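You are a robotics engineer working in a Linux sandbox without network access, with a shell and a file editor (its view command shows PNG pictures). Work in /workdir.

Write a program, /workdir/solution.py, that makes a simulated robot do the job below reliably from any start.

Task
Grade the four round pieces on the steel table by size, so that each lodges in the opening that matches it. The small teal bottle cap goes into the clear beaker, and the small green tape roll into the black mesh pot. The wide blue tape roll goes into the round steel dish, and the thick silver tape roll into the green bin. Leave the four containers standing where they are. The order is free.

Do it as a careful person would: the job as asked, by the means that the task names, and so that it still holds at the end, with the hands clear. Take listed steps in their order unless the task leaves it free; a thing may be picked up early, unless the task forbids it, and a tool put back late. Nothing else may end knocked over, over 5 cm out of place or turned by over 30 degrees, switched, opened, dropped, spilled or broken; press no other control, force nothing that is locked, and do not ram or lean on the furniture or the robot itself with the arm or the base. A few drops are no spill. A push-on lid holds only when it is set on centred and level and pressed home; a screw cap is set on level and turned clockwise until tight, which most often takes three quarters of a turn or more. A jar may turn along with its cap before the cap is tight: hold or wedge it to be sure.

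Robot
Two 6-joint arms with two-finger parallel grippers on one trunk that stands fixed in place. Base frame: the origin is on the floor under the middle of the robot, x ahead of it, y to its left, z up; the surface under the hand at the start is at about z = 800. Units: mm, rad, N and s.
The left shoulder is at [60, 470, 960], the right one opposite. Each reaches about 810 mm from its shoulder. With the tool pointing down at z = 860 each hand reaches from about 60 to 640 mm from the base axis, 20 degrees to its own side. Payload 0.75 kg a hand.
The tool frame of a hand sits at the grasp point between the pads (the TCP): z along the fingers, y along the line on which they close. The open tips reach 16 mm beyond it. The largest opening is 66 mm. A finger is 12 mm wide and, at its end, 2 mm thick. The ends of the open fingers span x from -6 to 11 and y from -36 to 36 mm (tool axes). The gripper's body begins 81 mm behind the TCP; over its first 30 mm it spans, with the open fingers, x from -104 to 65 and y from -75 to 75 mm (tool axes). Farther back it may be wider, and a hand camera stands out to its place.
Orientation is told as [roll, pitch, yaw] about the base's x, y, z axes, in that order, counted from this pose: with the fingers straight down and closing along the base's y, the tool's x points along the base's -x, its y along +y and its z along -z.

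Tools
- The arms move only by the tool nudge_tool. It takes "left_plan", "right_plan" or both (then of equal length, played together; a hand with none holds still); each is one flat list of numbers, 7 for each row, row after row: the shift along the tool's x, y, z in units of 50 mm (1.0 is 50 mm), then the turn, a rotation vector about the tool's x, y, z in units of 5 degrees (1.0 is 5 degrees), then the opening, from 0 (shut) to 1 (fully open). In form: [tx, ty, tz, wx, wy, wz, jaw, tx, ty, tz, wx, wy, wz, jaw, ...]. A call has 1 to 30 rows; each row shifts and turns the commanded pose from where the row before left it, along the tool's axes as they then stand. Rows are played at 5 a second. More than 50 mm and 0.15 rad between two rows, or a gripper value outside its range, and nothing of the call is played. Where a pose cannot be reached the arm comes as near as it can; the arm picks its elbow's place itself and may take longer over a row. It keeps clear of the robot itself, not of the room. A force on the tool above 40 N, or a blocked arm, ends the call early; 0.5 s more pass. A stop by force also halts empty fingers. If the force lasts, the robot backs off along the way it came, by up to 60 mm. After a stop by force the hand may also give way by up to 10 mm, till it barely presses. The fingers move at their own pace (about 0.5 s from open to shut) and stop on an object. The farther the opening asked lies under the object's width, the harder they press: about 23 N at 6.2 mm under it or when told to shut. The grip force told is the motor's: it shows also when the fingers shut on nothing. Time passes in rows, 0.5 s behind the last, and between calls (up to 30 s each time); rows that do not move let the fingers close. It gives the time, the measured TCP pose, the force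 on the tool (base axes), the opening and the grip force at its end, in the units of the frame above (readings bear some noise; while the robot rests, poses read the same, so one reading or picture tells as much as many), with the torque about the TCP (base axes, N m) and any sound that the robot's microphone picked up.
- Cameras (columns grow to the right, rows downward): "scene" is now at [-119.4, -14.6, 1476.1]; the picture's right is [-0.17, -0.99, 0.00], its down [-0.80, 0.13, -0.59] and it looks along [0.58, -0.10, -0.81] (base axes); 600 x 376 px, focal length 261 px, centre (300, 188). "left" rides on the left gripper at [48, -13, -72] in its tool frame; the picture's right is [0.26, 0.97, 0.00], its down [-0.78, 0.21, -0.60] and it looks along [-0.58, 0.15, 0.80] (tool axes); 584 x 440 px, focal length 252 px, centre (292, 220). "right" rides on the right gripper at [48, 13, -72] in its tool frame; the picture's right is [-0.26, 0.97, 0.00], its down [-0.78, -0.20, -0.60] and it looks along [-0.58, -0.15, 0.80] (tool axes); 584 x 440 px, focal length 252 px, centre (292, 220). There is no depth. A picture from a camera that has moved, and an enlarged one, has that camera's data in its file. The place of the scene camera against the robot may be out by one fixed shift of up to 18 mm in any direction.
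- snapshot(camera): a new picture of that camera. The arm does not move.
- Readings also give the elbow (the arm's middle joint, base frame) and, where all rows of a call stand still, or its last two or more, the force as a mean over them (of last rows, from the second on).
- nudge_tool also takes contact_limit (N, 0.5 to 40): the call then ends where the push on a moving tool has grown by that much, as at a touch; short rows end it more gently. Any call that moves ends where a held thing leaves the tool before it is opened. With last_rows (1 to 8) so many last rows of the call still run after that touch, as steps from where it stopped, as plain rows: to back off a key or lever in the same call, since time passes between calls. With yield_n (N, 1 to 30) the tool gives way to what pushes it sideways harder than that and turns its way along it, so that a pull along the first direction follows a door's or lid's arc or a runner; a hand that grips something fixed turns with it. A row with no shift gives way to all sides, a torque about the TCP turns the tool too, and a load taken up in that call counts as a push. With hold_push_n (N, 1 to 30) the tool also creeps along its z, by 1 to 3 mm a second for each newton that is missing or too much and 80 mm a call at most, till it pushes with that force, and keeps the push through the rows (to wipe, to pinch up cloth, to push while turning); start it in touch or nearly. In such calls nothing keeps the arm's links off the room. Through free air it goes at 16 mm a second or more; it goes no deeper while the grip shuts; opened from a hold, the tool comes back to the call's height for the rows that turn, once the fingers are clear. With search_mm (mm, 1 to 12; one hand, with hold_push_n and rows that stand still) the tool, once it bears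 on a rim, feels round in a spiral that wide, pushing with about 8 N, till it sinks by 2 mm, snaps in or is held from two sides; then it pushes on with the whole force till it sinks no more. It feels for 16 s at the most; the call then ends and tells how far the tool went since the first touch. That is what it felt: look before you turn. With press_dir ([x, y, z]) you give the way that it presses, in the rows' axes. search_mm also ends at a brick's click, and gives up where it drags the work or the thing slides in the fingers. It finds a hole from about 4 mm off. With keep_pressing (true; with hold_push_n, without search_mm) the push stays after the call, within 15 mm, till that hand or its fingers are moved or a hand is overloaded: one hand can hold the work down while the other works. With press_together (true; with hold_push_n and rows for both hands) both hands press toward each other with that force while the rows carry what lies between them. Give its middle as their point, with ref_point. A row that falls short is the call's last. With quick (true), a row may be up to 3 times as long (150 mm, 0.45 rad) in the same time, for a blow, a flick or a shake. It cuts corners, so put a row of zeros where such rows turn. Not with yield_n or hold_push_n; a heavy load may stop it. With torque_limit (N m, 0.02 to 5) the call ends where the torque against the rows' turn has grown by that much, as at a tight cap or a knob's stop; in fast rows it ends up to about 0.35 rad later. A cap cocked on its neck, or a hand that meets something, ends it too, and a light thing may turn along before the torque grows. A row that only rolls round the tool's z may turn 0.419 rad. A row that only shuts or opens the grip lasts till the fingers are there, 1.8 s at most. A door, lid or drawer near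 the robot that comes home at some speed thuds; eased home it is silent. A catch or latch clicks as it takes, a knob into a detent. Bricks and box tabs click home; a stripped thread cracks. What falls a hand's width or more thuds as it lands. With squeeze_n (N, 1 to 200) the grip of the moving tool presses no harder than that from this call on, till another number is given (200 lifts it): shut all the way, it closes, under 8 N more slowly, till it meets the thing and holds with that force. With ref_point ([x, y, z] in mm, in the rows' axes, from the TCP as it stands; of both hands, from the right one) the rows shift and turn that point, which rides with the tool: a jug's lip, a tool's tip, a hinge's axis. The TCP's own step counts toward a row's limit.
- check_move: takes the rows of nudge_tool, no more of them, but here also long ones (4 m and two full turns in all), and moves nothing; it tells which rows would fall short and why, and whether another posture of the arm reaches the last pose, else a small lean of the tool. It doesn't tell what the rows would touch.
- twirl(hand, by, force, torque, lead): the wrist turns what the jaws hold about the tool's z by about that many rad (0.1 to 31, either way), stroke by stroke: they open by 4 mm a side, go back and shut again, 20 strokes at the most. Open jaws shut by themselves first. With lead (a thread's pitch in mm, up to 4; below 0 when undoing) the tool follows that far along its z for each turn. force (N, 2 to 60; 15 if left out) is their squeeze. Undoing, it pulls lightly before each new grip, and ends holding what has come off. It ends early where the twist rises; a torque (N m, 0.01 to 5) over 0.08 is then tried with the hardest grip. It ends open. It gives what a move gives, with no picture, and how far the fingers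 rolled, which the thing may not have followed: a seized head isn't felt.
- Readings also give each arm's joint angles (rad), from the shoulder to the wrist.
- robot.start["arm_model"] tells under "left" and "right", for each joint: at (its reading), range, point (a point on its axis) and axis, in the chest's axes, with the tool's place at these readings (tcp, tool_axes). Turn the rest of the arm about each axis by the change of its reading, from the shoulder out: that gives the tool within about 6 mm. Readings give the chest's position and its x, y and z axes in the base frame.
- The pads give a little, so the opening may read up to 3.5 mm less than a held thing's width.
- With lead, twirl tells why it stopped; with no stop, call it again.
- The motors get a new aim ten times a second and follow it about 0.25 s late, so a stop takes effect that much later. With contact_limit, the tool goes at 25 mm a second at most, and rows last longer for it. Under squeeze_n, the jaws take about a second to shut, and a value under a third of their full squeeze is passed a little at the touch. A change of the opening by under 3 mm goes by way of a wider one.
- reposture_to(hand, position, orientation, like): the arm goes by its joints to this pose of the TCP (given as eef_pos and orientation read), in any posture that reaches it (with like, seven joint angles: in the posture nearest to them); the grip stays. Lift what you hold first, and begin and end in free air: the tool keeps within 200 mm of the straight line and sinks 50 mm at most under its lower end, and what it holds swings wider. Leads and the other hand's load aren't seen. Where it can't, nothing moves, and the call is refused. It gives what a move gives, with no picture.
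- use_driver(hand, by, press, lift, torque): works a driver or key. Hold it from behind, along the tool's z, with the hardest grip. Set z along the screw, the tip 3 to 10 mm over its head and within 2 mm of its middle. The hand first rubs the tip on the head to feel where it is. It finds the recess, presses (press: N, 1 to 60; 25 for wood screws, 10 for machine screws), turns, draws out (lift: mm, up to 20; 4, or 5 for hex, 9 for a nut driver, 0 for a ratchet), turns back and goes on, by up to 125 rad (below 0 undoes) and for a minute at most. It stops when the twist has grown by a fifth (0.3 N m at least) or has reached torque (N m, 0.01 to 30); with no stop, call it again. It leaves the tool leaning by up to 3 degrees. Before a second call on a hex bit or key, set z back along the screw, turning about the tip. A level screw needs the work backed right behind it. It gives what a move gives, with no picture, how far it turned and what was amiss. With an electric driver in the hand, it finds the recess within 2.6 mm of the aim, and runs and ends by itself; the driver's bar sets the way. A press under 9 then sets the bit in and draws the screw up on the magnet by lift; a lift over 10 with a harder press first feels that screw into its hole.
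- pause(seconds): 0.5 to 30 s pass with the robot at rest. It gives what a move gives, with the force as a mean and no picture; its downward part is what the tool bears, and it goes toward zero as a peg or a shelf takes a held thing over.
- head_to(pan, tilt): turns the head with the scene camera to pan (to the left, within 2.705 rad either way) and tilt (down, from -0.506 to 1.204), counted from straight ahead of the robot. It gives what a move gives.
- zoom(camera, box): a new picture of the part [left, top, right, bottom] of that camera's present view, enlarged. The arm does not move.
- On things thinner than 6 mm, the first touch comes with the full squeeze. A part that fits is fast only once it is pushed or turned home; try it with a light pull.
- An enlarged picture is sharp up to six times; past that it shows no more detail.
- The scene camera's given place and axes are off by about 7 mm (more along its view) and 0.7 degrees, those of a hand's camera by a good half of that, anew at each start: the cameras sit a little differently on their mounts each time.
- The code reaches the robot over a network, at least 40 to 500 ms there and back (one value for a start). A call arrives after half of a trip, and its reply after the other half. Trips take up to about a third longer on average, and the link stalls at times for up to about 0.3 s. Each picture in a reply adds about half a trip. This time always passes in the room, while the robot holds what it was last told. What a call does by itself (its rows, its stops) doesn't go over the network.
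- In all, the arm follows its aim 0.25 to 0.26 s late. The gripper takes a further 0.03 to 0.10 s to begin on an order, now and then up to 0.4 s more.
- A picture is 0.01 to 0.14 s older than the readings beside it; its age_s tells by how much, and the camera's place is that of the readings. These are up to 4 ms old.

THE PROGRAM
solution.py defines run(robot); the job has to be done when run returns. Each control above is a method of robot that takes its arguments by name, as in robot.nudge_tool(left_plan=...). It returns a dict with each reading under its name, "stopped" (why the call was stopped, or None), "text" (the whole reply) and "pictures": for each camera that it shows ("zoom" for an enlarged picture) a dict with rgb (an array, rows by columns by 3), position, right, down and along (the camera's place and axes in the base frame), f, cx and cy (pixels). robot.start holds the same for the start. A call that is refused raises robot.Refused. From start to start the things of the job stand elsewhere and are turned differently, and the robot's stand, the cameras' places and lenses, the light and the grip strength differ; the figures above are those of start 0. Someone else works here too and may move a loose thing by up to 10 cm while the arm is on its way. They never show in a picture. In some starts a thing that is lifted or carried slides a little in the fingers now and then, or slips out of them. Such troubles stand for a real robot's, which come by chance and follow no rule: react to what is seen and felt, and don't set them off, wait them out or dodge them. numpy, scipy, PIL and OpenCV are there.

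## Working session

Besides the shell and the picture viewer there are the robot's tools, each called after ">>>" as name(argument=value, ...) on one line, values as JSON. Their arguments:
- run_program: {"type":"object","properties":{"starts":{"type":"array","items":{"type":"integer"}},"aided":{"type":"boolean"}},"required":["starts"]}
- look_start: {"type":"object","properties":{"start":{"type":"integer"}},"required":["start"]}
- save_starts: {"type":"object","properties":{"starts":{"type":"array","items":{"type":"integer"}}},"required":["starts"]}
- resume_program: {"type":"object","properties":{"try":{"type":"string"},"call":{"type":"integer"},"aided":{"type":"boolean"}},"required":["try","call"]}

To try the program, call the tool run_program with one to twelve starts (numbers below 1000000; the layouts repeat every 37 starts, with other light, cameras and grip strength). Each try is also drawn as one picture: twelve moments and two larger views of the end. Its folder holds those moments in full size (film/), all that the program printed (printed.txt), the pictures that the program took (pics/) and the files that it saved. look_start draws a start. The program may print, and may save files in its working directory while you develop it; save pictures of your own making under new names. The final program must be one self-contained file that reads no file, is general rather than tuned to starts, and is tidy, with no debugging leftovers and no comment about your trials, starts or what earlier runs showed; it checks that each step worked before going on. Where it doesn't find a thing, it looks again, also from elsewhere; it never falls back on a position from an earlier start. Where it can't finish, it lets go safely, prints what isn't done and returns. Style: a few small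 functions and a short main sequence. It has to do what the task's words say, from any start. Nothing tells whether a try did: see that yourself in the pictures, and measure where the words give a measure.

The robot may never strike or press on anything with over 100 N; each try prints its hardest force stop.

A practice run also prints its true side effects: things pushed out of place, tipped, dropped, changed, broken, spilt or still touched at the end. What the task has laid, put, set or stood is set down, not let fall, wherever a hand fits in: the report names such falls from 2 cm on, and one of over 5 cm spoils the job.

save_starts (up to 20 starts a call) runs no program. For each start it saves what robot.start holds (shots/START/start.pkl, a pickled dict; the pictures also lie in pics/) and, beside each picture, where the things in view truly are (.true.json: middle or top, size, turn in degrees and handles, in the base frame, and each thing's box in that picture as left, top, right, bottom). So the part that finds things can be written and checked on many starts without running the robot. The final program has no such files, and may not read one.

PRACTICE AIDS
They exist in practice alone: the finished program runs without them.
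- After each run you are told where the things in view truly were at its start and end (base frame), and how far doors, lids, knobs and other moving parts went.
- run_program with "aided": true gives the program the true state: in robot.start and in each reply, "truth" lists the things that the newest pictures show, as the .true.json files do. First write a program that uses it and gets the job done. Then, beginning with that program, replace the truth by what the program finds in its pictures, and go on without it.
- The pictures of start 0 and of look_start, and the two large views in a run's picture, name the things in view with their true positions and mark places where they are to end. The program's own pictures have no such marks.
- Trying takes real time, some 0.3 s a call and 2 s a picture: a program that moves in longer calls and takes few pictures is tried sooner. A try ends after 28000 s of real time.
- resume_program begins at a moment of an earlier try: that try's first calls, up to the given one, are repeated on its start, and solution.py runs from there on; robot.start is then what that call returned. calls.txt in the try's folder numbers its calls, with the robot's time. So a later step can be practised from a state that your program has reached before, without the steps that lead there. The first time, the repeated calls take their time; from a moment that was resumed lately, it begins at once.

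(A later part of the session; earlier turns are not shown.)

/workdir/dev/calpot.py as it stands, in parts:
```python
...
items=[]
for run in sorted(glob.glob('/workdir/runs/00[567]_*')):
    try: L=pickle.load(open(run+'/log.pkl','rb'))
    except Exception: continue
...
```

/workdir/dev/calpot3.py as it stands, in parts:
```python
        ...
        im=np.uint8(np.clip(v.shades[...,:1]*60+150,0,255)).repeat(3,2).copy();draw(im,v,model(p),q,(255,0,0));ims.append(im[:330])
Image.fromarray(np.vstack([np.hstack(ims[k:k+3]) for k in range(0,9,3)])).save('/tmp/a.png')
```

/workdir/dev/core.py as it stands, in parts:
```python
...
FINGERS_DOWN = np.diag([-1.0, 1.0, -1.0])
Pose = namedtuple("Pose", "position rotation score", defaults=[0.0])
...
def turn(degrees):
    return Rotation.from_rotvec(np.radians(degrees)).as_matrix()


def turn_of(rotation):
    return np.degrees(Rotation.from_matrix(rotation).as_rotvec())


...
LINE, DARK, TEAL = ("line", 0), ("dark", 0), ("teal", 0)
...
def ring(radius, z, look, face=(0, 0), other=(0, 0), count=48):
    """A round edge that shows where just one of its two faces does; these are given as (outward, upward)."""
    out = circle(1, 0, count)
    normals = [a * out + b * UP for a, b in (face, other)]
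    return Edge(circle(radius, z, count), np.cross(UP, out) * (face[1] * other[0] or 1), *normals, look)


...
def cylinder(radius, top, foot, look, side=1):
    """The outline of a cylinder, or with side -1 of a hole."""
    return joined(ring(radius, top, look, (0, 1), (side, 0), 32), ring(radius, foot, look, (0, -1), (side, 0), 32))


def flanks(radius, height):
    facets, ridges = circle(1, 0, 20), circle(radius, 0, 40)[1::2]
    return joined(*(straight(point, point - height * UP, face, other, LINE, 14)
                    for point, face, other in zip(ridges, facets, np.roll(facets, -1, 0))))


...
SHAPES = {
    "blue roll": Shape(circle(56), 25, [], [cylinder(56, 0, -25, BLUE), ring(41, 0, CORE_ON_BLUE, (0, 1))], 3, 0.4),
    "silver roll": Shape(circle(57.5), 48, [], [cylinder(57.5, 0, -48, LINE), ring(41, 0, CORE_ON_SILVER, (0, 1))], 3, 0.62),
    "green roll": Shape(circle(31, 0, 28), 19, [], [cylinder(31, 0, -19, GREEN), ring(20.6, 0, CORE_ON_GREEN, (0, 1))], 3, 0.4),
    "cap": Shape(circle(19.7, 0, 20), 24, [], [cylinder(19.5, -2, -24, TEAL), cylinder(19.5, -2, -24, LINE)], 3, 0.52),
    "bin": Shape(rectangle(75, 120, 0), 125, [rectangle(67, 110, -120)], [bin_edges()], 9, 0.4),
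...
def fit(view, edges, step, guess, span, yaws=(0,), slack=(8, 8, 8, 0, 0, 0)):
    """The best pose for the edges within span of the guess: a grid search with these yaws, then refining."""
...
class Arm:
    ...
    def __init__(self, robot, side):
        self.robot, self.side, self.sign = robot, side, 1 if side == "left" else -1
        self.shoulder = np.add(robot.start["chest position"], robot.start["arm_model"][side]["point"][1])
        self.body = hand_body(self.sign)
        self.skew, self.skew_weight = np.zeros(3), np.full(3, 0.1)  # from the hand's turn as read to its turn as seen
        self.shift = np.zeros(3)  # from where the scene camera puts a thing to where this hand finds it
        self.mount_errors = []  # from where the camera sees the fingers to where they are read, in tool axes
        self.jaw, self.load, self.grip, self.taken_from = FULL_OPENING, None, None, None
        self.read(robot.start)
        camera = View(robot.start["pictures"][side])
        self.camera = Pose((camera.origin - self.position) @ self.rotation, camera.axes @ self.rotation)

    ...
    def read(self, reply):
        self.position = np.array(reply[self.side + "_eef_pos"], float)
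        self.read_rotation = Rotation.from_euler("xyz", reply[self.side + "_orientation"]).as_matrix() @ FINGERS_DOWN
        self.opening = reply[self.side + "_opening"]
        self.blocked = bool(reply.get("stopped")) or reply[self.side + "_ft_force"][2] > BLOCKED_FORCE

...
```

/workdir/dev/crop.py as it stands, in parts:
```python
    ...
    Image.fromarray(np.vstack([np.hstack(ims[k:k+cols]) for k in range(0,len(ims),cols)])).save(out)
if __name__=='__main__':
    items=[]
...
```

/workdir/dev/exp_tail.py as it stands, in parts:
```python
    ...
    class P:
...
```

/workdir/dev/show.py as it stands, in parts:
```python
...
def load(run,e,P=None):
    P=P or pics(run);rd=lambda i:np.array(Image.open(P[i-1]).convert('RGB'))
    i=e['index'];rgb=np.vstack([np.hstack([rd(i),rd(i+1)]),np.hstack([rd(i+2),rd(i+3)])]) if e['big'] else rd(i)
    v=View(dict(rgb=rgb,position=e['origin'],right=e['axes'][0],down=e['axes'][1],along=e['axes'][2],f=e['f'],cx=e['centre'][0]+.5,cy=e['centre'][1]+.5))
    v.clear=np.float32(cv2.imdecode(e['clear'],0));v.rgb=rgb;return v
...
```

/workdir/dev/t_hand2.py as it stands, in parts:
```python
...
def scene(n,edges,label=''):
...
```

>>> run_program(starts=[16,5], aided=true)

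```text
start 16: the program ran to its end; ended at 113 s after 95 calls; force stops 0; side effects: none; picture: runs/008_start16/film.png
truly, at the start (base frame, mm): lid middle [400.0, 14.0, 812.0], turned -90.0 degrees; lab beaker middle [527.0, 109.0, 847.0], turned 83.0 degrees; insulating tape middle [413.0, -81.0, 809.0], turned -151.0 degrees; pen pot middle [639.0, -45.0, 849.0], turned 164.0 degrees; masking tape middle [441.0, 233.0, 812.0], turned -8.0 degrees; steel parts dish middle [710.0, 126.0, 821.0], turned -43.0 degrees; duct tape middle [383.0, -316.0, 824.0], turned -112.0 degrees; green parts bin middle [594.0, -425.0, 862.0], turned -176.0 degrees
truly, at the end (base frame, mm): lid middle [400.0, 14.0, 812.0], turned -90.0 degrees; lab beaker middle [527.0, 109.0, 847.0], turned 83.0 degrees; insulating tape middle [413.0, -81.0, 809.0], turned -151.0 degrees; pen pot middle [639.0, -45.0, 849.0], turned 164.0 degrees; masking tape middle [441.0, 233.0, 812.0], turned -8.0 degrees; steel parts dish middle [710.0, 126.0, 821.0], turned -43.0 degrees; duct tape middle [383.0, -316.0, 824.0], turned -112.0 degrees; green parts bin middle [594.0, -425.0, 862.0], turned -176.0 degrees

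start 5: the program ran to its end; ended at 86 s after 94 calls; force stops 0; side effects: none; picture: runs/008_start5/film.png
truly, at the start (base frame, mm): lid middle [350.0, 97.0, 812.0], turned -90.0 degrees; lab beaker middle [480.0, -29.0, 847.0], turned 113.0 degrees; insulating tape middle [347.0, -58.0, 809.0], turned -163.0 degrees; pen pot middle [590.0, 5.0, 849.0], turned 6.0 degrees; masking tape middle [341.0, 253.0, 812.0], turned -168.0 degrees; steel parts dish middle [586.0, 249.0, 821.0], turned -88.0 degrees; duct tape middle [347.0, -259.0, 824.0], turned -43.0 degrees; green parts bin middle [521.0, -254.0, 862.0], turned -1.0 degrees
truly, at the end (base frame, mm): lid middle [350.0, 97.0, 812.0], turned -90.0 degrees; lab beaker middle [480.0, -29.0, 847.0], turned 113.0 degrees; insulating tape middle [347.0, -58.0, 809.0], turned -163.0 degrees; pen pot middle [590.0, 5.0, 849.0], turned 6.0 degrees; masking tape middle [341.0, 253.0, 812.0], turned -168.0 degrees; steel parts dish middle [586.0, 249.0, 821.0], turned -88.0 degrees; duct tape middle [347.0, -259.0, 824.0], turned -43.0 degrees; green parts bin middle [521.0, -254.0, 862.0], turned -1.0 degrees
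```

```bash
cd /workdir/dev; cat > fric.py <<'EOF'
import pickle,sys
from core import *
np.set_printoptions(suppress=True,linewidth=170,precision=1)
def fk(m,q):
    R=np.eye(3);t=np.zeros(3);P=[];A=[]
    for p,a,d in zip(m['point'],m['axis'],np.subtract(q,m['at'])):
        p=R@p+t;a=R@a;P.append(p);A.append(a)
        Q=Rotation.from_rotvec(a*d).as_matrix();R=Q@R;t=Q@(t-p)+p
    tcp=R@m['tcp']+t
    return tcp,R,np.vstack([np.cross(A,tcp-np.array(P)).T,np.array(A).T])
def ik(m,q,pos,rot):
    q=np.array(q,float)
    for i in range(20):
        p,R,J=fk(m,q);q+=np.linalg.pinv(J)@np.r_[pos-p,Rotation.from_matrix(rot@R.T).as_rotvec()]
    return q
def data(run,side='right'):
    L,S=pickle.load(open(run+'/log.pkl','rb'));m=S['arm_model'][side];out=[]
    for b,kw,a in L:
        q0=np.array(b[side+'_joint angles']);q1=np.array(a[side+'_joint angles'])
        Rr=Rotation.from_euler('xyz',b[side+'_orientation']).as_matrix()@FINGERS_DOWN;R0=Rr.copy();d=np.zeros(3)
        for row in np.reshape(kw[side+'_plan'],(-1,7)): d+=Rr@row[:3]*50;Rr=Rr@turn(row[3:6]*5)
        p,R,J=fk(m,q0);qc=ik(m,q0,p+d,Rr@R0.T@R)
        out.append((q0,qc,q1,d,np.subtract(a[side+'_eef_pos'],b[side+'_eef_pos']),len(kw[side+'_plan'])//7))
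    return out,m
if __name__=='__main__':
    from PIL import Image,ImageDraw
    im=Image.new('RGB',(1500,1000),'white');D=ImageDraw.Draw(im)
    for run,cols in (('008_start16',['red','orange','brown']),('008_start5',['blue','cyan','purple'])):
        O,m=data('/workdir/runs/'+run)
        for n,(q0,qc,q1,d,got,rows) in enumerate(O):
            for k,j in enumerate([0,1,3,4,5,6]):
                x,y=(qc-q0)[j]*1000,(q1-qc)[j]*1000;ox,oy=250+500*(k%3),250+500*(k//3)
                x=np.clip(x,-60,60);D.ellipse([ox+x*4-2,oy-y*5-2,ox+x*4+2,oy-y*5+2],fill=cols[min(2,n//32)])
                D.line([ox-240,oy,ox+240,oy],fill='gray');D.line([ox,oy-240,ox,oy+240],fill='gray');D.text((ox-230,oy-230),'joint %d: error vs command (mrad; 10 = grid)'%j,fill='black')
                for g in range(-40,41,10): D.line([ox-4,oy+g*5,ox+4,oy+g*5],fill='black');D.line([ox+g*4,oy-4,ox+g*4,oy+4],fill='black')
        E=np.array([o[4]-o[3] for o in O]);print(run,[E[a:a+30].std(0) for a in (2,33,65)],[E[a:a+30].mean(0) for a in (2,33,65)])
    im.save('/tmp/a.png')
EOF
python fric.py
```

```text
008_start16 [array([1.9, 1.4, 4.2]), array([2. , 2.2, 7.4]), array([ 2.1,  2.1, 11.8])] [array([-0. , -0.1, -0.2]), array([ 0.2,  0.1, -0.4]), array([ 0. ,  0. , -0.2])]
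008_start5 [array([2.1, 1.3, 4.2]), array([2.5, 1.9, 8.4]), array([ 2. ,  1.6, 11.9])] [array([-0.2, -0.1, -0.1]), array([ 0.1, -0.1,  0.1]), array([ 0. ,  0. , -0.1])]
```

View /tmp/a.png

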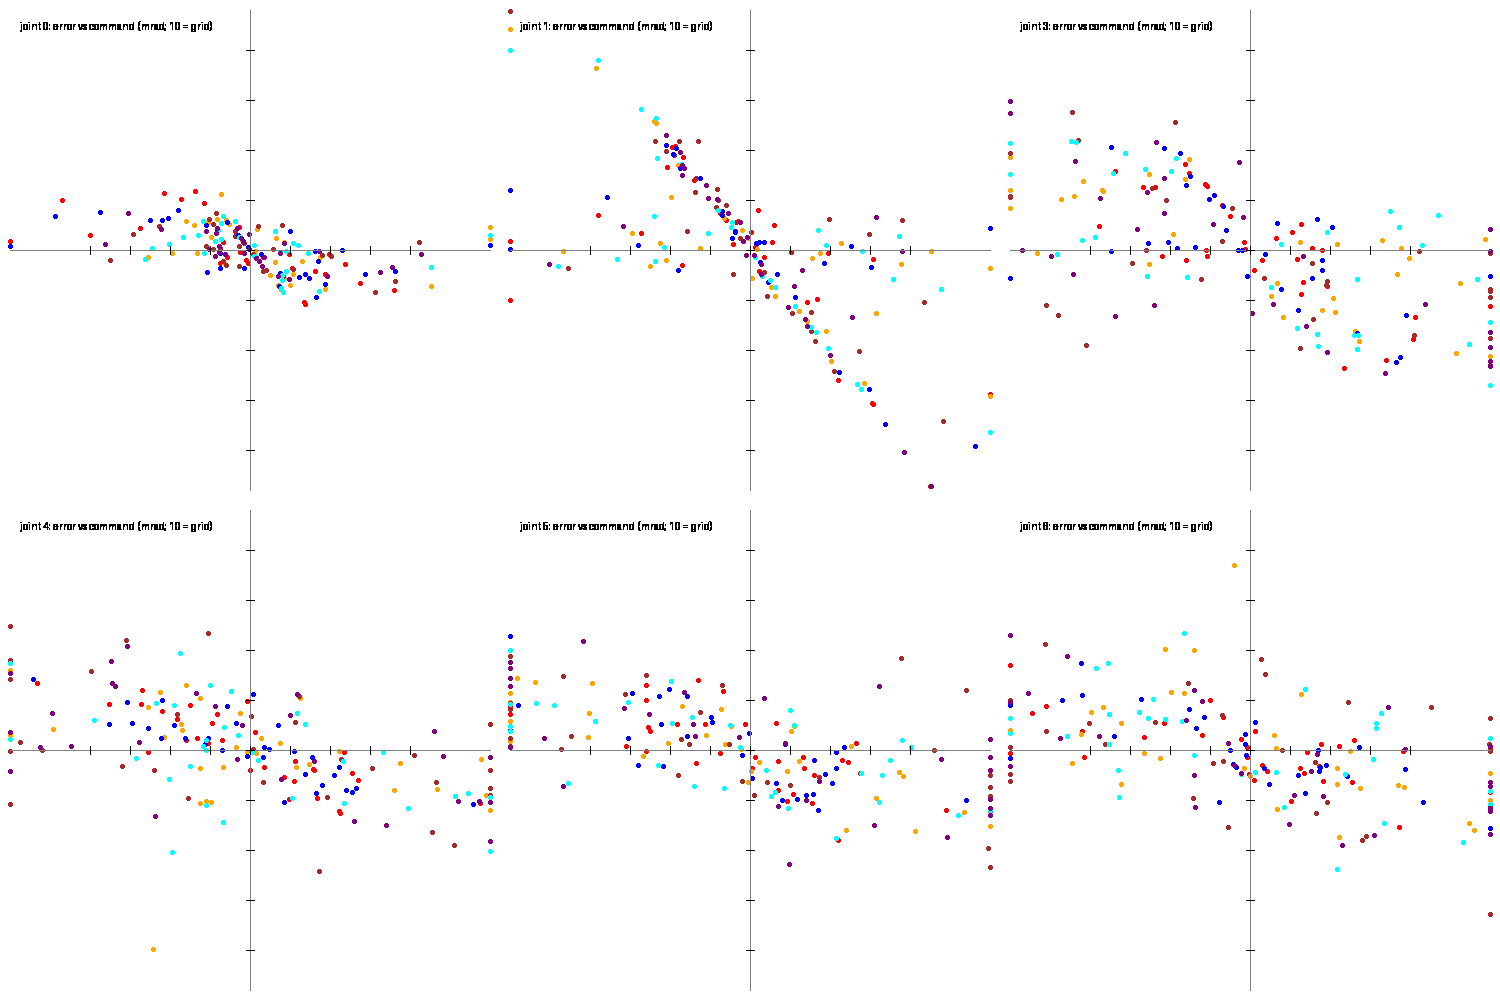

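```bash
cd /workdir/dev; cat > fric2.py <<'EOF'
from fric import *
for run in ('008_start16','008_start5'):
    L,S=pickle.load(open('/workdir/runs/'+run+'/log.pkl','rb'));side='right';m=S['arm_model'][side]
    c=np.array(S[side+'_joint angles']);p,R,J=fk(m,c);T0=np.array(m['tool_axes']).T
    print(run)
    for n,(b,kw,a) in enumerate(L):
        for row in np.reshape(kw[side+'_plan'],(-1,7)):
            Rr=R@T0;p=p+Rr@row[:3]*50;R=Rr@turn(row[3:6]*5)@T0.T;c=ik(m,c,p,R)
        q0=np.array(b[side+'_joint angles']);q=np.array(a[side+'_joint angles']);k=[0,1,3,4,5,6]
        if run=='008_start16' and (n<14 or 30<n<44 or 62<n<85): print(n,'lag',((c-q)*1000)[k].round(),'moved',((q-q0)*1000)[k].round(),'xyz',(p+S['chest position']-a[side+'_eef_pos']).round(1),np.round(a[side+'_ft_force']))
print(L[5][2]['text'])
EOF
python fric2.py
```

```text
008_start16
0 lag [ -1.  11.   9. -10.  -7.   1.] moved [ -702.  -171.   572.     9.  -426. -1393.] xyz [ 0.9 -2.3 -6.7] [2. 0. 6.]
1 lag [  1.  12.   6. -15.  -7.   8.] moved [-3. 10. 14. -4. -8. -5.] xyz [ 1.2 -2.3 -5.2] [1. 1. 6.]
2 lag [  2.   7.  12.  -9. -12.   5.] moved [ -7.  11.   7.   5. -13.   0.] xyz [-0.1 -1.3 -5.8] [2. 1. 6.]
3 lag [ 10.   1.   5. -16.  -1.   9.] moved [ 0.  0.  2. -1. -1.  9.] xyz [-1.2 -0.2 -1.6] [5. 1. 4.]
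4 lag [ 11. -17.   7. -18.  -6.  10.] moved [ 19.   2.  10. -14.  -6.  14.] xyz [-0.6 -0.4  4.1] [12.  4.  4.]
5 lag [  3. -19.   2. -15.  -6.  10.] moved [ -2. -61.  18.  -4. -26.  38.] xyz [ 0.5 -1.4  6.6] [13.  5.  4.]
6 lag [  5.  11. -14. -10.   6.   2.] moved [-10.   0. -18.  12.  37. -47.] xyz [2.8 0.4 0.3] [-13.  -3.  -7.]
7 lag [ 12.  13. -19. -19.  11.   7.] moved [  0.  29. -33.  -6.  23.  -5.] xyz [2.6 1.5 0.7] [-12.  -5.  -6.]
8 lag [ 13.  -7.   4. -20.  -3.  11.] moved [ 2.  2. 12. -9.  1.  0.] xyz [-0.7  0.7  1.8] [9. 2. 4.]
9 lag [ 3. -3. -5. -7.  5.  8.] moved [-7. -2.  2. 10. -1. -9.] xyz [0.4 0.3 3.6] [ 1.  1. -1.]
10 lag [ 7. -2.  2. -5. -5.  8.] moved [  7.   2.  12.   9. -16.  23.] xyz [-0.2  1.8  0.1] [6. 2. 5.]
11 lag [ 10. -18.   2. -14.  -2.  14.] moved [ 21.  -4.  16. -26. -16.  19.] xyz [-0.8  0.5  6.4] [14.  5.  4.]
12 lag [  4.  12. -12.  -8.   1.   9.] moved [ -4.   0.   2.  21.  -3. -16.] xyz [ 2.8  1.3 -0.7] [-8. -2. -2.]
13 lag [  7.  11. -12. -11.   5.  12.] moved [ -3.   7. -11.   5.  10.   0.] xyz [2.6 1.1 0.3] [-12.  -4.  -6.]
31 lag [  7.   6. -10.  -7.   5.   7.] moved [  2.   3. -12.   0.   5. -42.] xyz [1.6 1.9 0.9] [-11.  -4.  -5.]
32 lag [  5.  11. -22. -11.  -3.   4.] moved [  87.  306. -335.    9. -470.    9.] xyz [5.1 2.8 2.4] [-15.  -6.  -3.]
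33 lag [ -1.  10. -22.  -8.  10.  -5.] moved [ -2.  24. -54.  12.  41. -28.] xyz [ 3.9 -0.6  2.1] [-16.  -6.  -5.]
34 lag [  4. -16.  -0. -18.  -5.  12.] moved [  0.   2.  31.  -2. -44.   5.] xyz [ 1.  -1.1  9.8] [13.  6.  2.]
35 lag [  9. -26.   2. -28.  -7.  21.] moved [  6.  -9.  38. -17. -38.  31.] xyz [-0.   1.1 15.5] [18.  6.  2.]
36 lag [  9. -28.   1. -24.  -4.  21.] moved [  1. -21.  23. -10.   0.   7.] xyz [-0.3  0.7 15.4] [18.  8.  2.]
37 lag [  5. -25.  -1. -16.  -6.   3.] moved [  6. -23.  61. -23. -70.   6.] xyz [-0.1  1.3 15.8] [18.  7.  2.]
38 lag [ -1. -25.  -3. -17.  10.  19.] moved [  0. -47.  35.   5.   8.  40.] xyz [-0.5 -2.8 13.9] [16.  7. -0.]
39 lag [  0. -16. -18. -17.   6.   7.] moved [-14.  -3. -10.  -3.  14.  -5.] xyz [ 3.2 -1.1 14.8] [-4. -2. -8.]
40 lag [ 2. 11. -2. -9. -5.  9.] moved [ -9.   2.  10.  50. -52. -27.] xyz [ 1.7  0.5 -4.4] [2. 2. 6.]
41 lag [  9.  11. -20. -21.  10.   9.] moved [  3.  45. -68.  -3.  96. -24.] xyz [2.3 3.  0.6] [-15.  -7.  -5.]
42 lag [  7.  12. -18. -20.   6.  13.] moved [  0.  14. -28.   1.  16.  -5.] xyz [ 2.9  2.5 -0.1] [-15.  -6.  -4.]
43 lag [  2.   8.  -5. -20.  -1.   8.] moved [-10.   2.   9.  -1. -33. -27.] xyz [ 2.5 -1.3 -2.6] [3. 2. 4.]
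63 lag [  2.  16. -33.  -3.   6.  -4.] moved [ 270.  489. -658.  -64. -331.   33.] xyz [2.2 3.8 2.9] [-20. -16.  -3.]
64 lag [ -1.  14. -30.  -2.   6.  -5.] moved [ -1.  33. -18.  40.  -4. -35.] xyz [3.4 1.4 2.9] [-21. -15.  -1.]
65 lag [ -1.   5. -15.  -9.   5.  -2.] moved [ -2.   3.   2.   7. -14.  -9.] xyz [ 2.8 -0.9  3.5] [3. 4. 3.]
66 lag [  2. -15. -16. -27.   4.  15.] moved [ -9.   0.  -5. -45.  46.  12.] xyz [ 1.9 -0.7 17.4] [-6. -5. -5.]
67 lag [  4. -35.   1. -12. -11.  10.] moved [  0.  -1.  24.  29. -32.   0.] xyz [-0.8  0.5 27. ] [26. 21.  1.]
68 lag [  5. -38.   8. -12. -11.   3.] moved [ 19. -27.  63. -35. -47.  34.] xyz [-2.7  1.  26.1] [24. 19.  1.]
69 lag [  5. -34. -11.  -6.  -5.   3.] moved [ 6. -1.  2. -3. -2.  8.] xyz [-1.3  2.7 30.6] [ 7.  5. -5.]
70 lag [ -1. -15. -11.   2. -12.  -3.] moved [ -4.  -2. -26.  40.  -5. -35.] xyz [ 2.3  0.  18.2] [-10.  -7.  -5.]
71 lag [-1. -3. -8. -9. -6.  7.] moved [ -9.  -2. -32.  23.  12. -24.] xyz [ 2.3 -0.6  7.5] [-5. -3. -0.]
72 lag [  3.  18. -36. -10.  18.  -2.] moved [ -1.   7. -17. -56.  42.  54.] xyz [1.7 3.3 1. ] [-20. -17.  -4.]
73 lag [ -2.  13. -20.  -4.   1.  -0.] moved [ -4.  26. -60.  56.  56. -71.] xyz [3.4 0.1 0.9] [-16. -11.  -2.]
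74 lag [  1.   1. -18. -26.  -2.  18.] moved [ -9.   4.  42.  -9. -42.  10.] xyz [ 3.2 -0.1  9.2] [13. 11.  4.]
75 lag [  5.  -9. -16.  -2.   3.   1.] moved [  0.   2.  13.  -7. -23.  21.] xyz [-1.   3.4 13.1] [16. 12.  3.]
76 lag [  2. -18.  -9.  -0.   0.  -5.] moved [  0.   0.  13.  21. -15. -18.] xyz [-0.4  1.3 16.8] [17. 12.  2.]
77 lag [  5. -33.   1. -15.  -8.   7.] moved [  7.   1.  58. -24. -77.   4.] xyz [-1.5  1.8 26.1] [23. 18. -0.]
78 lag [  2. -37.  -6. -15.  -2.   9.] moved [  0. -12.   4.   1.   3.  14.] xyz [ 0.1 -0.5 30.5] [ 6.  5. -5.]
79 lag [ -5. -28. -16.   7.   7. -15.] moved [ -1.  -5. -77.  32. 103. -30.] xyz [ 1.3 -2.  26.6] [-6. -5. -6.]
80 lag [ -2. -30.   4.   2.  -6. -12.] moved [ -6.   0.  -7.  17.   6. -12.] xyz [-0.2 -2.2 20.7] [-2. -1. -4.]
81 lag [  6. -17.  11. -25.  -9.  22.] moved [  23.    3.   56. -138.  -77.  148.] xyz [-2.9  1.3  9.2] [12.  8.  4.]
82 lag [  3.  -2.  -9. -11.   2.   7.] moved [ -26.   -1.  -21.   91.   52. -113.] xyz [0.3 1.2 4.6] [-20. -15.  -3.]
83 lag [  8.   9. -20. -10.  10.   6.] moved [  3.  33. -51. -52.  56.  80.] xyz [-1.1  4.5  1.9] [-21. -18.  -2.]
84 lag [  3. -40.   5.  -2. -10.  -5.] moved [ 13. -25.  82.  10. -52.  -2.] xyz [-2.1  1.7 28.3] [24. 20.  1.]
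008_start5
clock: 6.7
left_eef_pos: [266.4, 114.8, 1111.4]
left_orientation: [0.008, 0.003, -0.002]
left_ft_force: [-1.2, 2.7, -2.2]
left_wrist_torque: [-0.14, -0.14, 0.0]
left_opening: 66.1
left_finger_force: 0.0
left_joint angles: [1.045, 0.213, 0.0, 1.122, 0.0, 1.819, 1.042]
left_elbow: [121.0, 365.1, 1241.1]
right_eef_pos: [394.7, -351.5, 1013.0]
right_orientation: [-0.007, -0.034, 0.675]
right_ft_force: [-12.2, -4.0, -6.3]
right_wrist_torque: [-0.01, -0.33, -0.02]
right_opening: 66.1
right_finger_force: 0.1
right_joint angles: [0.339, -0.024, 0.0, 1.759, 0.005, 1.374, -0.339]
right_elbow: [108.9, -453.0, 1261.0]
right joints allow a turn about the tool's z of: [3.316, -2.618]
chest position: [-0.1, 0.0, 959.9]
chest axes: [[1.0, 0.0, 0.0], [0.0, 1.0, 0.0], [0.0, 0.0, 1.0]]
head pan, tilt: [-0.009, 0.864]
```

```bash
cd /workdir/dev; cat > fric3.py <<'EOF'
from fric import *
K=[0,1,3,4,5,6]
D=[data('/workdir/runs/'+r) for r in ('008_start16','008_start5')]
pre=[[(q0,qc,q1,fk(m,q1),rows) for q0,qc,q1,d,got,rows in O] for O,m in D]
def sim(p,thr=4e-3,snap=True):
    E=[];Q=[]
    for O in pre:
        s=np.zeros(6)
        for n,(q0,qc,q1,(tcp,R,J),rows) in enumerate(O):
            reach=np.hypot(tcp[0]-60,tcp[1]+470)/1000
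            w=(p[:6]+p[6:]*(reach-.55))/2000
            dc,dq=(qc-q0)[K],(q1-q0)[K]
            pred=dc-(np.clip(s+dc,-w,w)-s)
            if rows<3: E.append((n,*(J[:3,K]@(dq-pred))));Q.append(dq-pred)
            s=np.clip(s+dc-dq,-w,w)
            if snap: s=np.where(abs(dq)>thr,np.sign(dq)*w,s)
    return np.array(E),np.array(Q)*1000
def rep(p,**k):
    E,Q=sim(p,**k);print([E[(E[:,0]>=a)&(E[:,0]<a+31),1:].std(0) for a in (1,32,64)],'max',abs(E[:,1:]).max(0),'joints',Q.std(0))
rep(np.zeros(12))
for snap,thr in ((False,0),(True,4e-3),(True,8e-3)):
    p=np.array([8,38,22,12,12,12,0,50,0,0,0,0.])
    r=minimize(lambda p:(sim(p,thr,snap)[1]**2).mean(),p,method='Powell',options=dict(xtol=.1,ftol=1e-3));print(snap,thr,r.x);rep(r.x,thr=thr,snap=snap)
EOF
python fric3.py
```

```text
[array([2.1, 1.4, 4.1]), array([2.2, 2.1, 7.5]), array([ 2. ,  1.8, 11.7])] max [ 5.2  5.6 33.8] joints [ 4.7 16.3 12.9  9.1  9.1  9.3]
False 0 [ 7.1 42.6 20.8 12.1 12.2 12.1 -3.8 39.4  8.8 17.1 15.9  7.2]
[array([0.7, 0.7, 1.3]), array([0.8, 1. , 2.1]), array([1. , 1.1, 3.5])] max [2.5 3.4 9.8] joints [2.2 3.9 6.4 6.  5.3 6.4]
True 0.004 [ 5.8 40.5 17.3  9.3  9.6  9.3 -5.  38.8 -5.6  8.6  3.9  5.9]
[array([0.7, 0.8, 1.3]), array([1. , 0.8, 2. ]), array([1. , 1. , 3.9])] max [3.  3.4 9.8] joints [2.  3.4 6.2 5.9 5.4 6.5]
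True 0.008 [ 6.  41.6 18.4  9.7 10.2  9.9 -5.3 44.2 -2.   9.4  5.   5.4]
[array([0.7, 0.7, 1.3]), array([0.8, 0.8, 1.7]), array([1. , 1. , 3.3])] max [3.1 2.9 9.8] joints [2.1 3.1 5.9 5.7 5.4 6.4]
```

```bash
cd /workdir/dev; cat t_hand2.py; cat data.py; cat t_plan.py
```

```text
import sys,pickle,time
from core import *
import core
from data import N,H,S,corr,centre
from base import pose
st={s:pickle.load(open(f'/workdir/shots/{s}/start.pkl','rb')) for s in (0,1,2,7,10,14)}
def tool(s,h,c):
    p,R=pose(st[s],h);c0=st[s]['pictures'][h];A0=np.array([c0[k] for k in('right','down','along')]);A=np.array([c[k] for k in('right','down','along')])
    R1=A.T@A0@R;return Pose(c['position']-R1@R.T@(c0['position']-p),R1)
def project(v,P):
    l=(P-v.origin)@v.axes.T;return v.centre+v.f*l[:2]/l[2]
C={}
def cases(n):
    if n in C:return C[n]
    out=[]
    for s,h,e,x in H:
        t=[t for t in e['truth'] if t['name']==N[n]]
        if e['tag']!=N[n] or not t:continue
        c=e['cam'];v=View(c);f=fit(v,finger_edges(66),1.5,tool(s,h,c),(12,12,12))
        for sd in(-1,1):v.hide(v.area(placed(finger(66,sd,[0,57,68]),f)))
        vc=View(corr(c,x));P=np.r_[centre(t[0]),TABLE+SHAPES[n].height];Q=v.origin+v.axes.T@vc.axes@(P-vc.origin)
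        if 0<project(v,Q)[1]<440:out.append((s,v,Pose(Q,v.axes.T@vc.axes@turn(UP*t[0]['yaw']*(n=='bin')))))
    C[n]=out;return out
def hand(n,edges,label='',verbose=False):
    rng=np.random.default_rng(0);out=[]
    for s,v,Q in cases(n):
        g=Q._replace(position=Q.position+rng.uniform(-1,1,3)*[15,15,8])
        f=fit(v,edges,SHAPES[n].step,g,(24,24,16))
        b=max(fit(v,edges,SHAPES[n].step,Q._replace(position=Q.position+d),(18,18,12)).score for d in ([55,0,0],[0,55,0],[0,-55,0]))
        out.append(np.r_[f.score,b,f.position-Q.position,np.linalg.norm(Q.position-v.origin)])
        if verbose:print(s,out[-1].round(2))
    out=np.array(out);near=out[:,5]<np.median(out[:,5])
    print(n,label,len(out),'score min %.2f mean %.2f false %.2f'%(out[:,0].min(),out[:,0].mean(),out[:,1].max()),'| near',out[near,2:5].mean(0).round(1),out[near,2:5].std(0).round(1),'| far',out[~near,2:5].mean(0).round(1),out[~near,2:5].std(0).round(1))
V={}
def scene(n,edges,label=''):
    out=[]
    for s,(c,tr,x) in S.items():
        if s not in V:V[s]=View(c),View(corr(c,x))
        v,vc=V[s];t=[t for t in tr if t['name']==N[n]][0];P=np.r_[centre(t),TABLE+SHAPES[n].height]
        ray=v.axes.T@np.r_[(project(vc,P)-v.centre)/v.f,1];Q=v.origin+ray*(P[2]-v.origin[2])/ray[2]
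        v.clear[:]=1;v.layers={};f=fit(v,edges,SHAPES[n].step,Pose(Q,np.eye(3)),(15,15,0));r=f.position-v.origin;e=v.origin+r*(P[2]-v.origin[2])/r[2]-Q
        v.hide_thing(n,f);b=fit(v,edges,SHAPES[n].step,standing(n,TABLE_MIDDLE),(*TABLE_SPAN,0))
        out.append(np.r_[f.score,b.score,e[:2]])
    out=np.array(out);print(n,label,'scene min %.2f mean %.2f false %.2f'%(out[:,0].min(),out[:,0].mean(),out[:,1].max()),out[:,2:].mean(0).round(1),out[:,2:].std(0).round(1))
def overlay(n,edges,size=100,scale=4,cols=4,out='/tmp/a.png'):
    from show import draw
    from PIL import Image
    import copy
    rng=np.random.default_rng(0);ims=[]
    for s,v,Q in cases(n):
        g=Q._replace(position=Q.position+rng.uniform(-1,1,3)*[15,15,8]);f=fit(v,edges,SHAPES[n].step,g,(24,24,16))
        c=project(v,Q.position-SHAPES[n].height/3*UP);sh=v.shades;rgb=np.dstack([sh[...,0]+(2*sh[...,1]-sh[...,2])/3,sh[...,0]-(sh[...,1]+sh[...,2])/3,sh[...,0]+(2*sh[...,2]-sh[...,1])/3]);rgb=np.clip(np.exp(rgb)-10,0,255)
        x0,y0=[int(np.clip(c[k]-size/2,0,rgb.shape[1-k]-size)) for k in (0,1)]
        im=cv2.resize((255*(rgb[y0:y0+size,x0:x0+size]/255)**.8).astype('uint8'),None,fx=scale,fy=scale,interpolation=cv2.INTER_CUBIC)
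        w=copy.copy(v);w.centre=(v.centre-[x0,y0]+.5)*scale-.5;w.f=v.f*scale;w.clear=cv2.resize(v.clear[y0:y0+size,x0:x0+size],None,fx=scale,fy=scale);draw(im,w,edges,f,(255,0,0));draw(im,w,edges[:1],Q,(255,255,0))
        cv2.putText(im,'%d %.2f %s'%(s,f.score,(f.position-Q.position).round(0)),(3,15),0,.5,(0,0,255),1);ims.append(im)
    while len(ims)%cols:ims.append(ims[0]*0)
    Image.fromarray(np.vstack([np.hstack(ims[k:k+cols]) for k in range(0,len(ims),cols)])).save(out)
import sys,pickle;sys.path.insert(0,'/workdir/dev')
import numpy as np
from fit import corr,centre
N=dict(zip(['cap','beaker','green roll','pot','blue roll','dish','silver roll','bin'],['lid','lab beaker','insulating tape','pen pot','masking tape','steel parts dish','duct tape','green parts bin']))
S=pickle.load(open('/workdir/dev/scenes.pkl','rb'))
H=pickle.load(open('/workdir/dev/hands_0.pkl','rb'))+pickle.load(open('/workdir/dev/hands_7.pkl','rb'))
import sys,pickle,time,json
from core import *
from data import N,centre
class R: pass
for s in (map(int,sys.argv[1].split(',')) if len(sys.argv)>1 else range(20)):
    r=R();r.start=pickle.load(open(f'/workdir/shots/{s}/start.pkl','rb'))
    tr=json.load(open(f'/workdir/shots/{s}/pics/000_scene.true.json'));tr=tr['things'] if isinstance(tr,dict) else tr
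    T={t['name']:t for t in tr}
    things={n:standing(n,centre(T[N[n]]),turn(UP*T[N[n]]['yaw']*(n=='bin'))) for n in SHAPES}
    arms=[Arm(r,h) for h in('left','right')];line=str(s)
    for piece,job in JOBS.items():
        t0=time.time()
        arm=min(arms,key=lambda arm:max(np.linalg.norm((things[n].position-arm.shoulder)[:2])+e for n,e in((piece,50),(job.container,0))))
        d=[np.linalg.norm((things[n].position-arm.shoulder)[:2]) for n in(piece,job.container)]
        c,g,Rr=plan_grasp(arm,piece,things)
        line+=' | %s %d %d '%(arm.side[0],*d)
        if g is None: line+='NONE';continue
        c2,spot,R2=plan_release(arm,piece,g,things,height_maps(things,piece))
        yaw=lambda R,n:(np.degrees(np.arctan2(-R[0,1],R[1,1]))-arm.bearing(things[n].position)+180)%360-180
        fall=spot[2]-SHAPES[job.container].hollow[-1][0,2]-SHAPES[piece].height/2
        line+='L%d y%d c%d>L%d y%d t%d f%d'%(round(np.degrees(np.arccos(-Rr[2,2]))),yaw(Rr,piece),c-c2,round(np.degrees(np.arccos(-R2[2,2]))),yaw(R2,job.container),np.degrees(np.arccos(min(1,(R2@g.rotation)[2,2]))),fall)
        things[piece]=standing(piece,things[job.container].position+spot)
    print(line,'%.1fs'%(time.time()-t0))
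```

```bash
cd /workdir/dev; cat > calpot4.py <<'EOF'
import pickle,sys
from show import *
import t_hand2
items=pickle.load(open('/tmp/potitems.pkl','rb'))
def el(e):
    d=e['origin']-e['result'][0];return np.degrees(np.arcsin(d[2]/np.linalg.norm(d)))
V=[(r,e,load(r,e)) for r,e in items if el(e)>20]
rim=[cylinder(40,-.5,-8,DARK),cylinder(37.3,-1.2,-6.3,DARK,-1),cylinder(40,-.5,-8,LINE)]
M={'old':SHAPES['pot'].edges,'rim':rim,'rim+foot':rim+[cylinder(40,-92,-98,DARK)],'rim+foot39':rim+[cylinder(39,-94,-98,DARK)],'rim+footD+L':rim+[cylinder(39.5,-93,-98,DARK),cylinder(39.5,-93,-98,LINE)],'rim+foot+flanks':rim+[cylinder(39.5,-93,-98,DARK),flanks(39,98)],
'rim+inL+foot':rim+[cylinder(37.3,-1.2,-6.3,LINE,-1),cylinder(39.5,-93,-98,DARK)]}
for k in sys.argv[1:]:
    m=M[k];rng=np.random.default_rng(0);out=[];runs=[]
    for r,e,v in V:
        t=[t for t in e['truth'] or [] if t['name']=='pen pot']
        f=fit(v,m,2.5,Pose(e['result'][0]+rng.uniform(-8,8,3),np.eye(3)),(24,24,12),slack=(8,8,8,5,5,0))
        b=max(fit(v,m,2.5,Pose(f.position+d,np.eye(3)),(18,18,9),slack=(8,8,8,5,5,0)).score for d in ([-55,0,0],[0,55,0]))
        out.append(np.r_[f.score,b,f.position-np.r_[t[0]['centre'][:2],898],turn_of(f.rotation)[:2]]);runs.append(r)
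    out=np.array(out);runs=np.array(runs)
    print(k,'score min %.2f p10 %.2f mean %.2f false max %.2f mean %.2f'%(out[:,0].min(),np.percentile(out[:,0],10),out[:,0].mean(),out[:,1].max(),out[:,1].mean()))
    for r in sorted(set(runs)): print('   ',r[-12:],out[runs==r,2:].mean(0).round(1),out[runs==r,2:].std(0).round(1))
    t_hand2.scene('pot',m,k)
EOF
(python calpot4.py old rim rim+foot rim+foot39 > /tmp/1.txt &  python calpot4.py rim+footD+L rim+foot+flanks rim+inL+foot > /tmp/2.txt; wait); cat /tmp/1.txt /tmp/2.txt
```

```text
bash:  3327 Killed                     python calpot4.py rim+footD+L rim+foot+flanks rim+inL+foot > /tmp/2.txt
```

```bash
cd /workdir/dev; free -m | head -2; sed -i 's/;runs.append(r)$/;runs.append(r);v.layers={}/' calpot4.py; sed -i 's/out.append(np.r_\[f.score,b.score,e\[:2\]\])/out.append(np.r_[f.score,b.score,e[:2]]);del V[s]/' t_hand2.py; pkill -f calpot4; (python calpot4.py old rim rim+foot rim+foot39 > /tmp/1.txt &  python calpot4.py rim+footD+L rim+foot+flanks rim+inL+foot > /tmp/2.txt; wait); cat /tmp/1.txt /tmp/2.txt
```

```text
               total        used        free      shared  buff/cache   available
Mem:            3984         239        3848          13          41        3744
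old score min 0.29 p10 0.40 mean 0.50 false max 0.43 mean 0.19
    s/006_start0 [-2.6 -3.7 -0.5 -0.1  1.5] [1.2 0.7 0.5 0.7 0.5]
    /007_start10 [ 3.9 -4.9 -4.  -2.8 -2.1] [5.  1.7 2.4 2.3 2.8]
    /007_start16 [-5.7 13.4  4.8  2.6  0.2] [4.9 1.9 2.5 1.6 1.4]
    s/007_start5 [ 4.5  1.4 -5.1  2.2 -2. ] [3.  0.7 1.2 1.1 0.8]
    s/007_start6 [ 0.4 -1.8  1.5  0.4 -0. ] [0.5 0.9 1.3 0.2 0.3]
pot old scene min 0.52 mean 0.65 false 0.34 [0.  0.3] [1.  0.4]
rim score min 0.37 p10 0.49 mean 0.57 false max 0.55 mean 0.22
    s/006_start0 [-3.7 -3.5  3.5  0.2  0.7] [0.7 1.7 0.8 1.7 1. ]
    /007_start10 [ 2.7 -4.9 -0.7 -1.4 -0.9] [4.7 2.9 2.6 1.5 2.8]
    /007_start16 [-8.2 12.2  7.5  2.8  0.3] [3.1 1.2 1.6 1.1 1.6]
    s/007_start5 [ 1.6  1.2 -2.7  2.2 -1.1] [1.4 1.1 1.7 0.9 1.2]
    s/007_start6 [-0.8 -1.6  5.2  1.   1. ] [0.5 0.6 1.1 0.5 0.3]
pot rim scene min 0.48 mean 0.64 false 0.38 [1.3 0.1] [1.4 0.5]
rim+foot score min 0.29 p10 0.38 mean 0.51 false max 0.46 mean 0.19
    s/006_start0 [-3.6 -3.3  3.1 -0.   1.2] [0.8 1.5 0.5 0.6 0.5]
    /007_start10 [ 2.6 -4.9 -0.5 -2.  -1.7] [4.6 2.9 2.4 1.9 2.7]
    /007_start16 [-7.1 12.7  6.7  3.  -0.4] [3.6 2.  1.9 1.  1.7]
    s/007_start5 [ 6.   3.1 -4.9  1.8 -1.1] [8.3 2.1 5.5 1.3 2. ]
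    s/007_start6 [-0.8 -1.6  5.3  0.6 -0.2] [0.5 0.6 1.3 0.1 0.6]
pot rim+foot scene min 0.48 mean 0.62 false 0.35 [ 1.7 -0. ] [1.3 0.5]
rim+foot39 score min 0.30 p10 0.39 mean 0.50 false max 0.43 mean 0.19
    s/006_start0 [-3.8 -3.5  2.8  0.7  1. ] [0.6 1.7 0.4 0.3 1.3]
    /007_start10 [ 2.6 -4.8 -0.9 -1.8 -1.7] [4.7 2.8 2.1 1.3 2.8]
    /007_start16 [-4.  15.   5.1  2.1 -0.2] [6.7 3.8 3.4 1.3 1.7]
    s/007_start5 [ 4.7  1.3 -4.6  2.2 -0.8] [8.9 3.4 5.7 1.8 2.5]
    s/007_start6 [-0.9 -1.7  5.2  1.2 -0.4] [0.5 0.6 1.3 0.1 1.1]
pot rim+foot39 scene min 0.46 mean 0.57 false 0.35 [1.3 0.1] [1.5 0.5]
rim+footD+L score min 0.28 p10 0.40 mean 0.51 false max 0.37 mean 0.18
    s/006_start0 [-3.7 -3.4  3.4  0.1  0.7] [0.7 1.6 0.9 0.6 0.7]
    /007_start10 [ 2.3 -4.8  0.1 -2.9 -4.3] [4.6 3.  1.9 2.2 2. ]
    /007_start16 [-3.5 15.3  4.5  2.3 -0. ] [6.4 3.3 3.8 1.2 1.6]
    s/007_start5 [10.9  3.7 -8.5  1.  -1.7] [10.3  3.3  6.2  1.6  1.7]
    s/007_start6 [-0.9 -1.6  5.5  0.7 -0.3] [0.5 0.7 1.3 0.1 0.5]
pot rim+footD+L scene min 0.55 mean 0.66 false 0.40 [1.8 0. ] [1.5 0.5]
rim+foot+flanks score min 0.28 p10 0.36 mean 0.52 false max 0.42 mean 0.20
    s/006_start0 [-3.8 -3.6  3.   0.4  1.1] [0.6 1.8 2.3 0.6 1.3]
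    /007_start10 [ 2.3 -4.9 -0.4 -1.6 -2.7] [4.7 2.9 2.2 1.5 2. ]
    /007_start16 [-6.3 12.2  6.4  2.6 -0.2] [5.  2.1 3.4 1.3 1.8]
    s/007_start5 [ 2.5  2.1 -2.7  2.2 -0.8] [5.1 1.3 2.8 1.  2.1]
    s/007_start6 [-0.8 -1.6  5.3  0.6  0.2] [0.5 0.7 1.2 0.1 0.7]
pot rim+foot+flanks scene min 0.50 mean 0.63 false 0.35 [1.7 0.1] [1.4 0.5]
rim+inL+foot score min 0.34 p10 0.39 mean 0.54 false max 0.46 mean 0.19
    s/006_start0 [-3.8 -3.4  2.6  0.1  1. ] [0.7 1.7 0.6 0.4 0.8]
    /007_start10 [ 2.5 -4.8 -0.3 -1.7 -2.2] [4.7 2.9 2.2 1.6 2.8]
    /007_start16 [-9.2 12.6  7.9  2.6 -0.8] [4.  2.  2.  1.3 1.6]
    s/007_start5 [ 1.8  1.6 -2.3  2.1 -2.1] [1.9 1.2 1.4 1.2 1.7]
    s/007_start6 [-0.9 -1.6  5.5  0.6 -0.1] [0.5 0.7 1.  0.1 0.5]
pot rim+inL+foot scene min 0.44 mean 0.60 false 0.36 [1.3 0. ] [1.1 0.4]
```

```bash
cd /workdir/dev; python - <<'EOF'
s=open('calpot4.py').read()
s=s.replace("'rim+inL+foot':","'rim+inL':rim+[cylinder(37.3,-1.2,-6.3,LINE,-1)],'rim+half':rim+[ring(40,-98,DARK,(0,-1),(1,0),20),ring(40,-92,DARK,(0,1),(1,0),20)],'rim+near':rim+[ring(40,-97,DARK,(0,-1),(1,0),32)],'rim+nearL':rim+[ring(39.5,-97,LINE,(0,-1),(1,0),32)],'rim+inL+foot':")
open('calpot4.py','w').write(s)
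EOF
(python calpot4.py rim+inL rim+half > /tmp/1.txt &  python calpot4.py rim+near rim+nearL > /tmp/2.txt; wait); cat /tmp/1.txt /tmp/2.txt
```

```text
rim+inL score min 0.36 p10 0.46 mean 0.58 false max 0.57 mean 0.22
    s/006_start0 [-3.8 -3.4  2.7 -0.3  1.2] [0.8 1.8 0.5 0.9 0.6]
    /007_start10 [ 2.4 -4.8 -0.3 -1.3 -2.5] [4.8 2.9 2.3 1.2 1.9]
    /007_start16 [-9.7 11.9  8.5  2.7  0.2] [3.  1.4 2.  1.  1.4]
    s/007_start5 [ 1.3  1.3 -2.5  2.2 -2. ] [1.5 1.4 1.8 0.7 1. ]
    s/007_start6 [-1.5 -1.4  3.9  0.2  0.2] [1.4 0.8 2.7 0.5 0.6]
pot rim+inL scene min 0.45 mean 0.65 false 0.42 [1.  0.1] [1.2 0.5]
rim+half score min 0.30 p10 0.40 mean 0.52 false max 0.46 mean 0.20
    s/006_start0 [-3.7 -3.4  3.  -0.   1.1] [0.8 1.6 0.4 0.7 0.5]
    /007_start10 [ 2.8 -4.9 -0.2 -2.  -1.5] [4.3 2.9 2.4 1.3 2.5]
    /007_start16 [-7.  13.1  6.8  2.7 -0. ] [4.8 3.2 2.6 1.1 1.4]
    s/007_start5 [ 2.6  2.  -2.7  2.1 -1.4] [4.4 1.2 2.6 0.9 1.6]
    s/007_start6 [-0.8 -1.6  5.2  0.7 -0.2] [0.5 0.7 1.3 0.3 0.5]
pot rim+half scene min 0.48 mean 0.63 false 0.36 [1.6 0. ] [1.3 0.5]
rim+near score min 0.36 p10 0.48 mean 0.55 false max 0.51 mean 0.21
    s/006_start0 [-3.7 -3.4  3.3  0.1  1.2] [0.8 1.7 0.5 0.9 1. ]
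    /007_start10 [ 3.3 -4.3 -0.7 -2.5 -1.1] [5.9 1.9 2.3 2.4 1.4]
    /007_start16 [-7.6 12.   7.1  2.9  0.5] [3.  1.1 1.5 0.8 1.8]
    s/007_start5 [ 1.5  1.2 -2.7  2.2 -1.2] [1.3 1.1 1.7 0.9 0.8]
    s/007_start6 [-0.9 -1.6  5.4  0.5 -0.7] [0.5 0.6 1.3 0.5 0.1]
pot rim+near scene min 0.51 mean 0.64 false 0.37 [1.2 0.1] [1.3 0.4]
rim+nearL score min 0.36 p10 0.48 mean 0.57 false max 0.46 mean 0.21
    s/006_start0 [-3.7 -3.5  2.9  0.5  1.6] [0.7 1.7 0.7 0.9 1. ]
    /007_start10 [ 2.7 -4.5 -0.3 -2.6 -2.2] [5.  2.4 2.  2.3 1.8]
    /007_start16 [-7.9 12.1  7.3  2.6  0.2] [3.2 1.3 1.7 1.  1.7]
    s/007_start5 [ 1.6  1.2 -2.7  2.2 -1.2] [1.4 1.1 1.7 0.9 0.9]
    s/007_start6 [-0.8 -1.7  5.3  1.  -0.2] [0.5 0.6 1.2 0.4 0.1]
pot rim+nearL scene min 0.59 mean 0.71 false 0.37 [1.1 0.1] [1.2 0.5]
```

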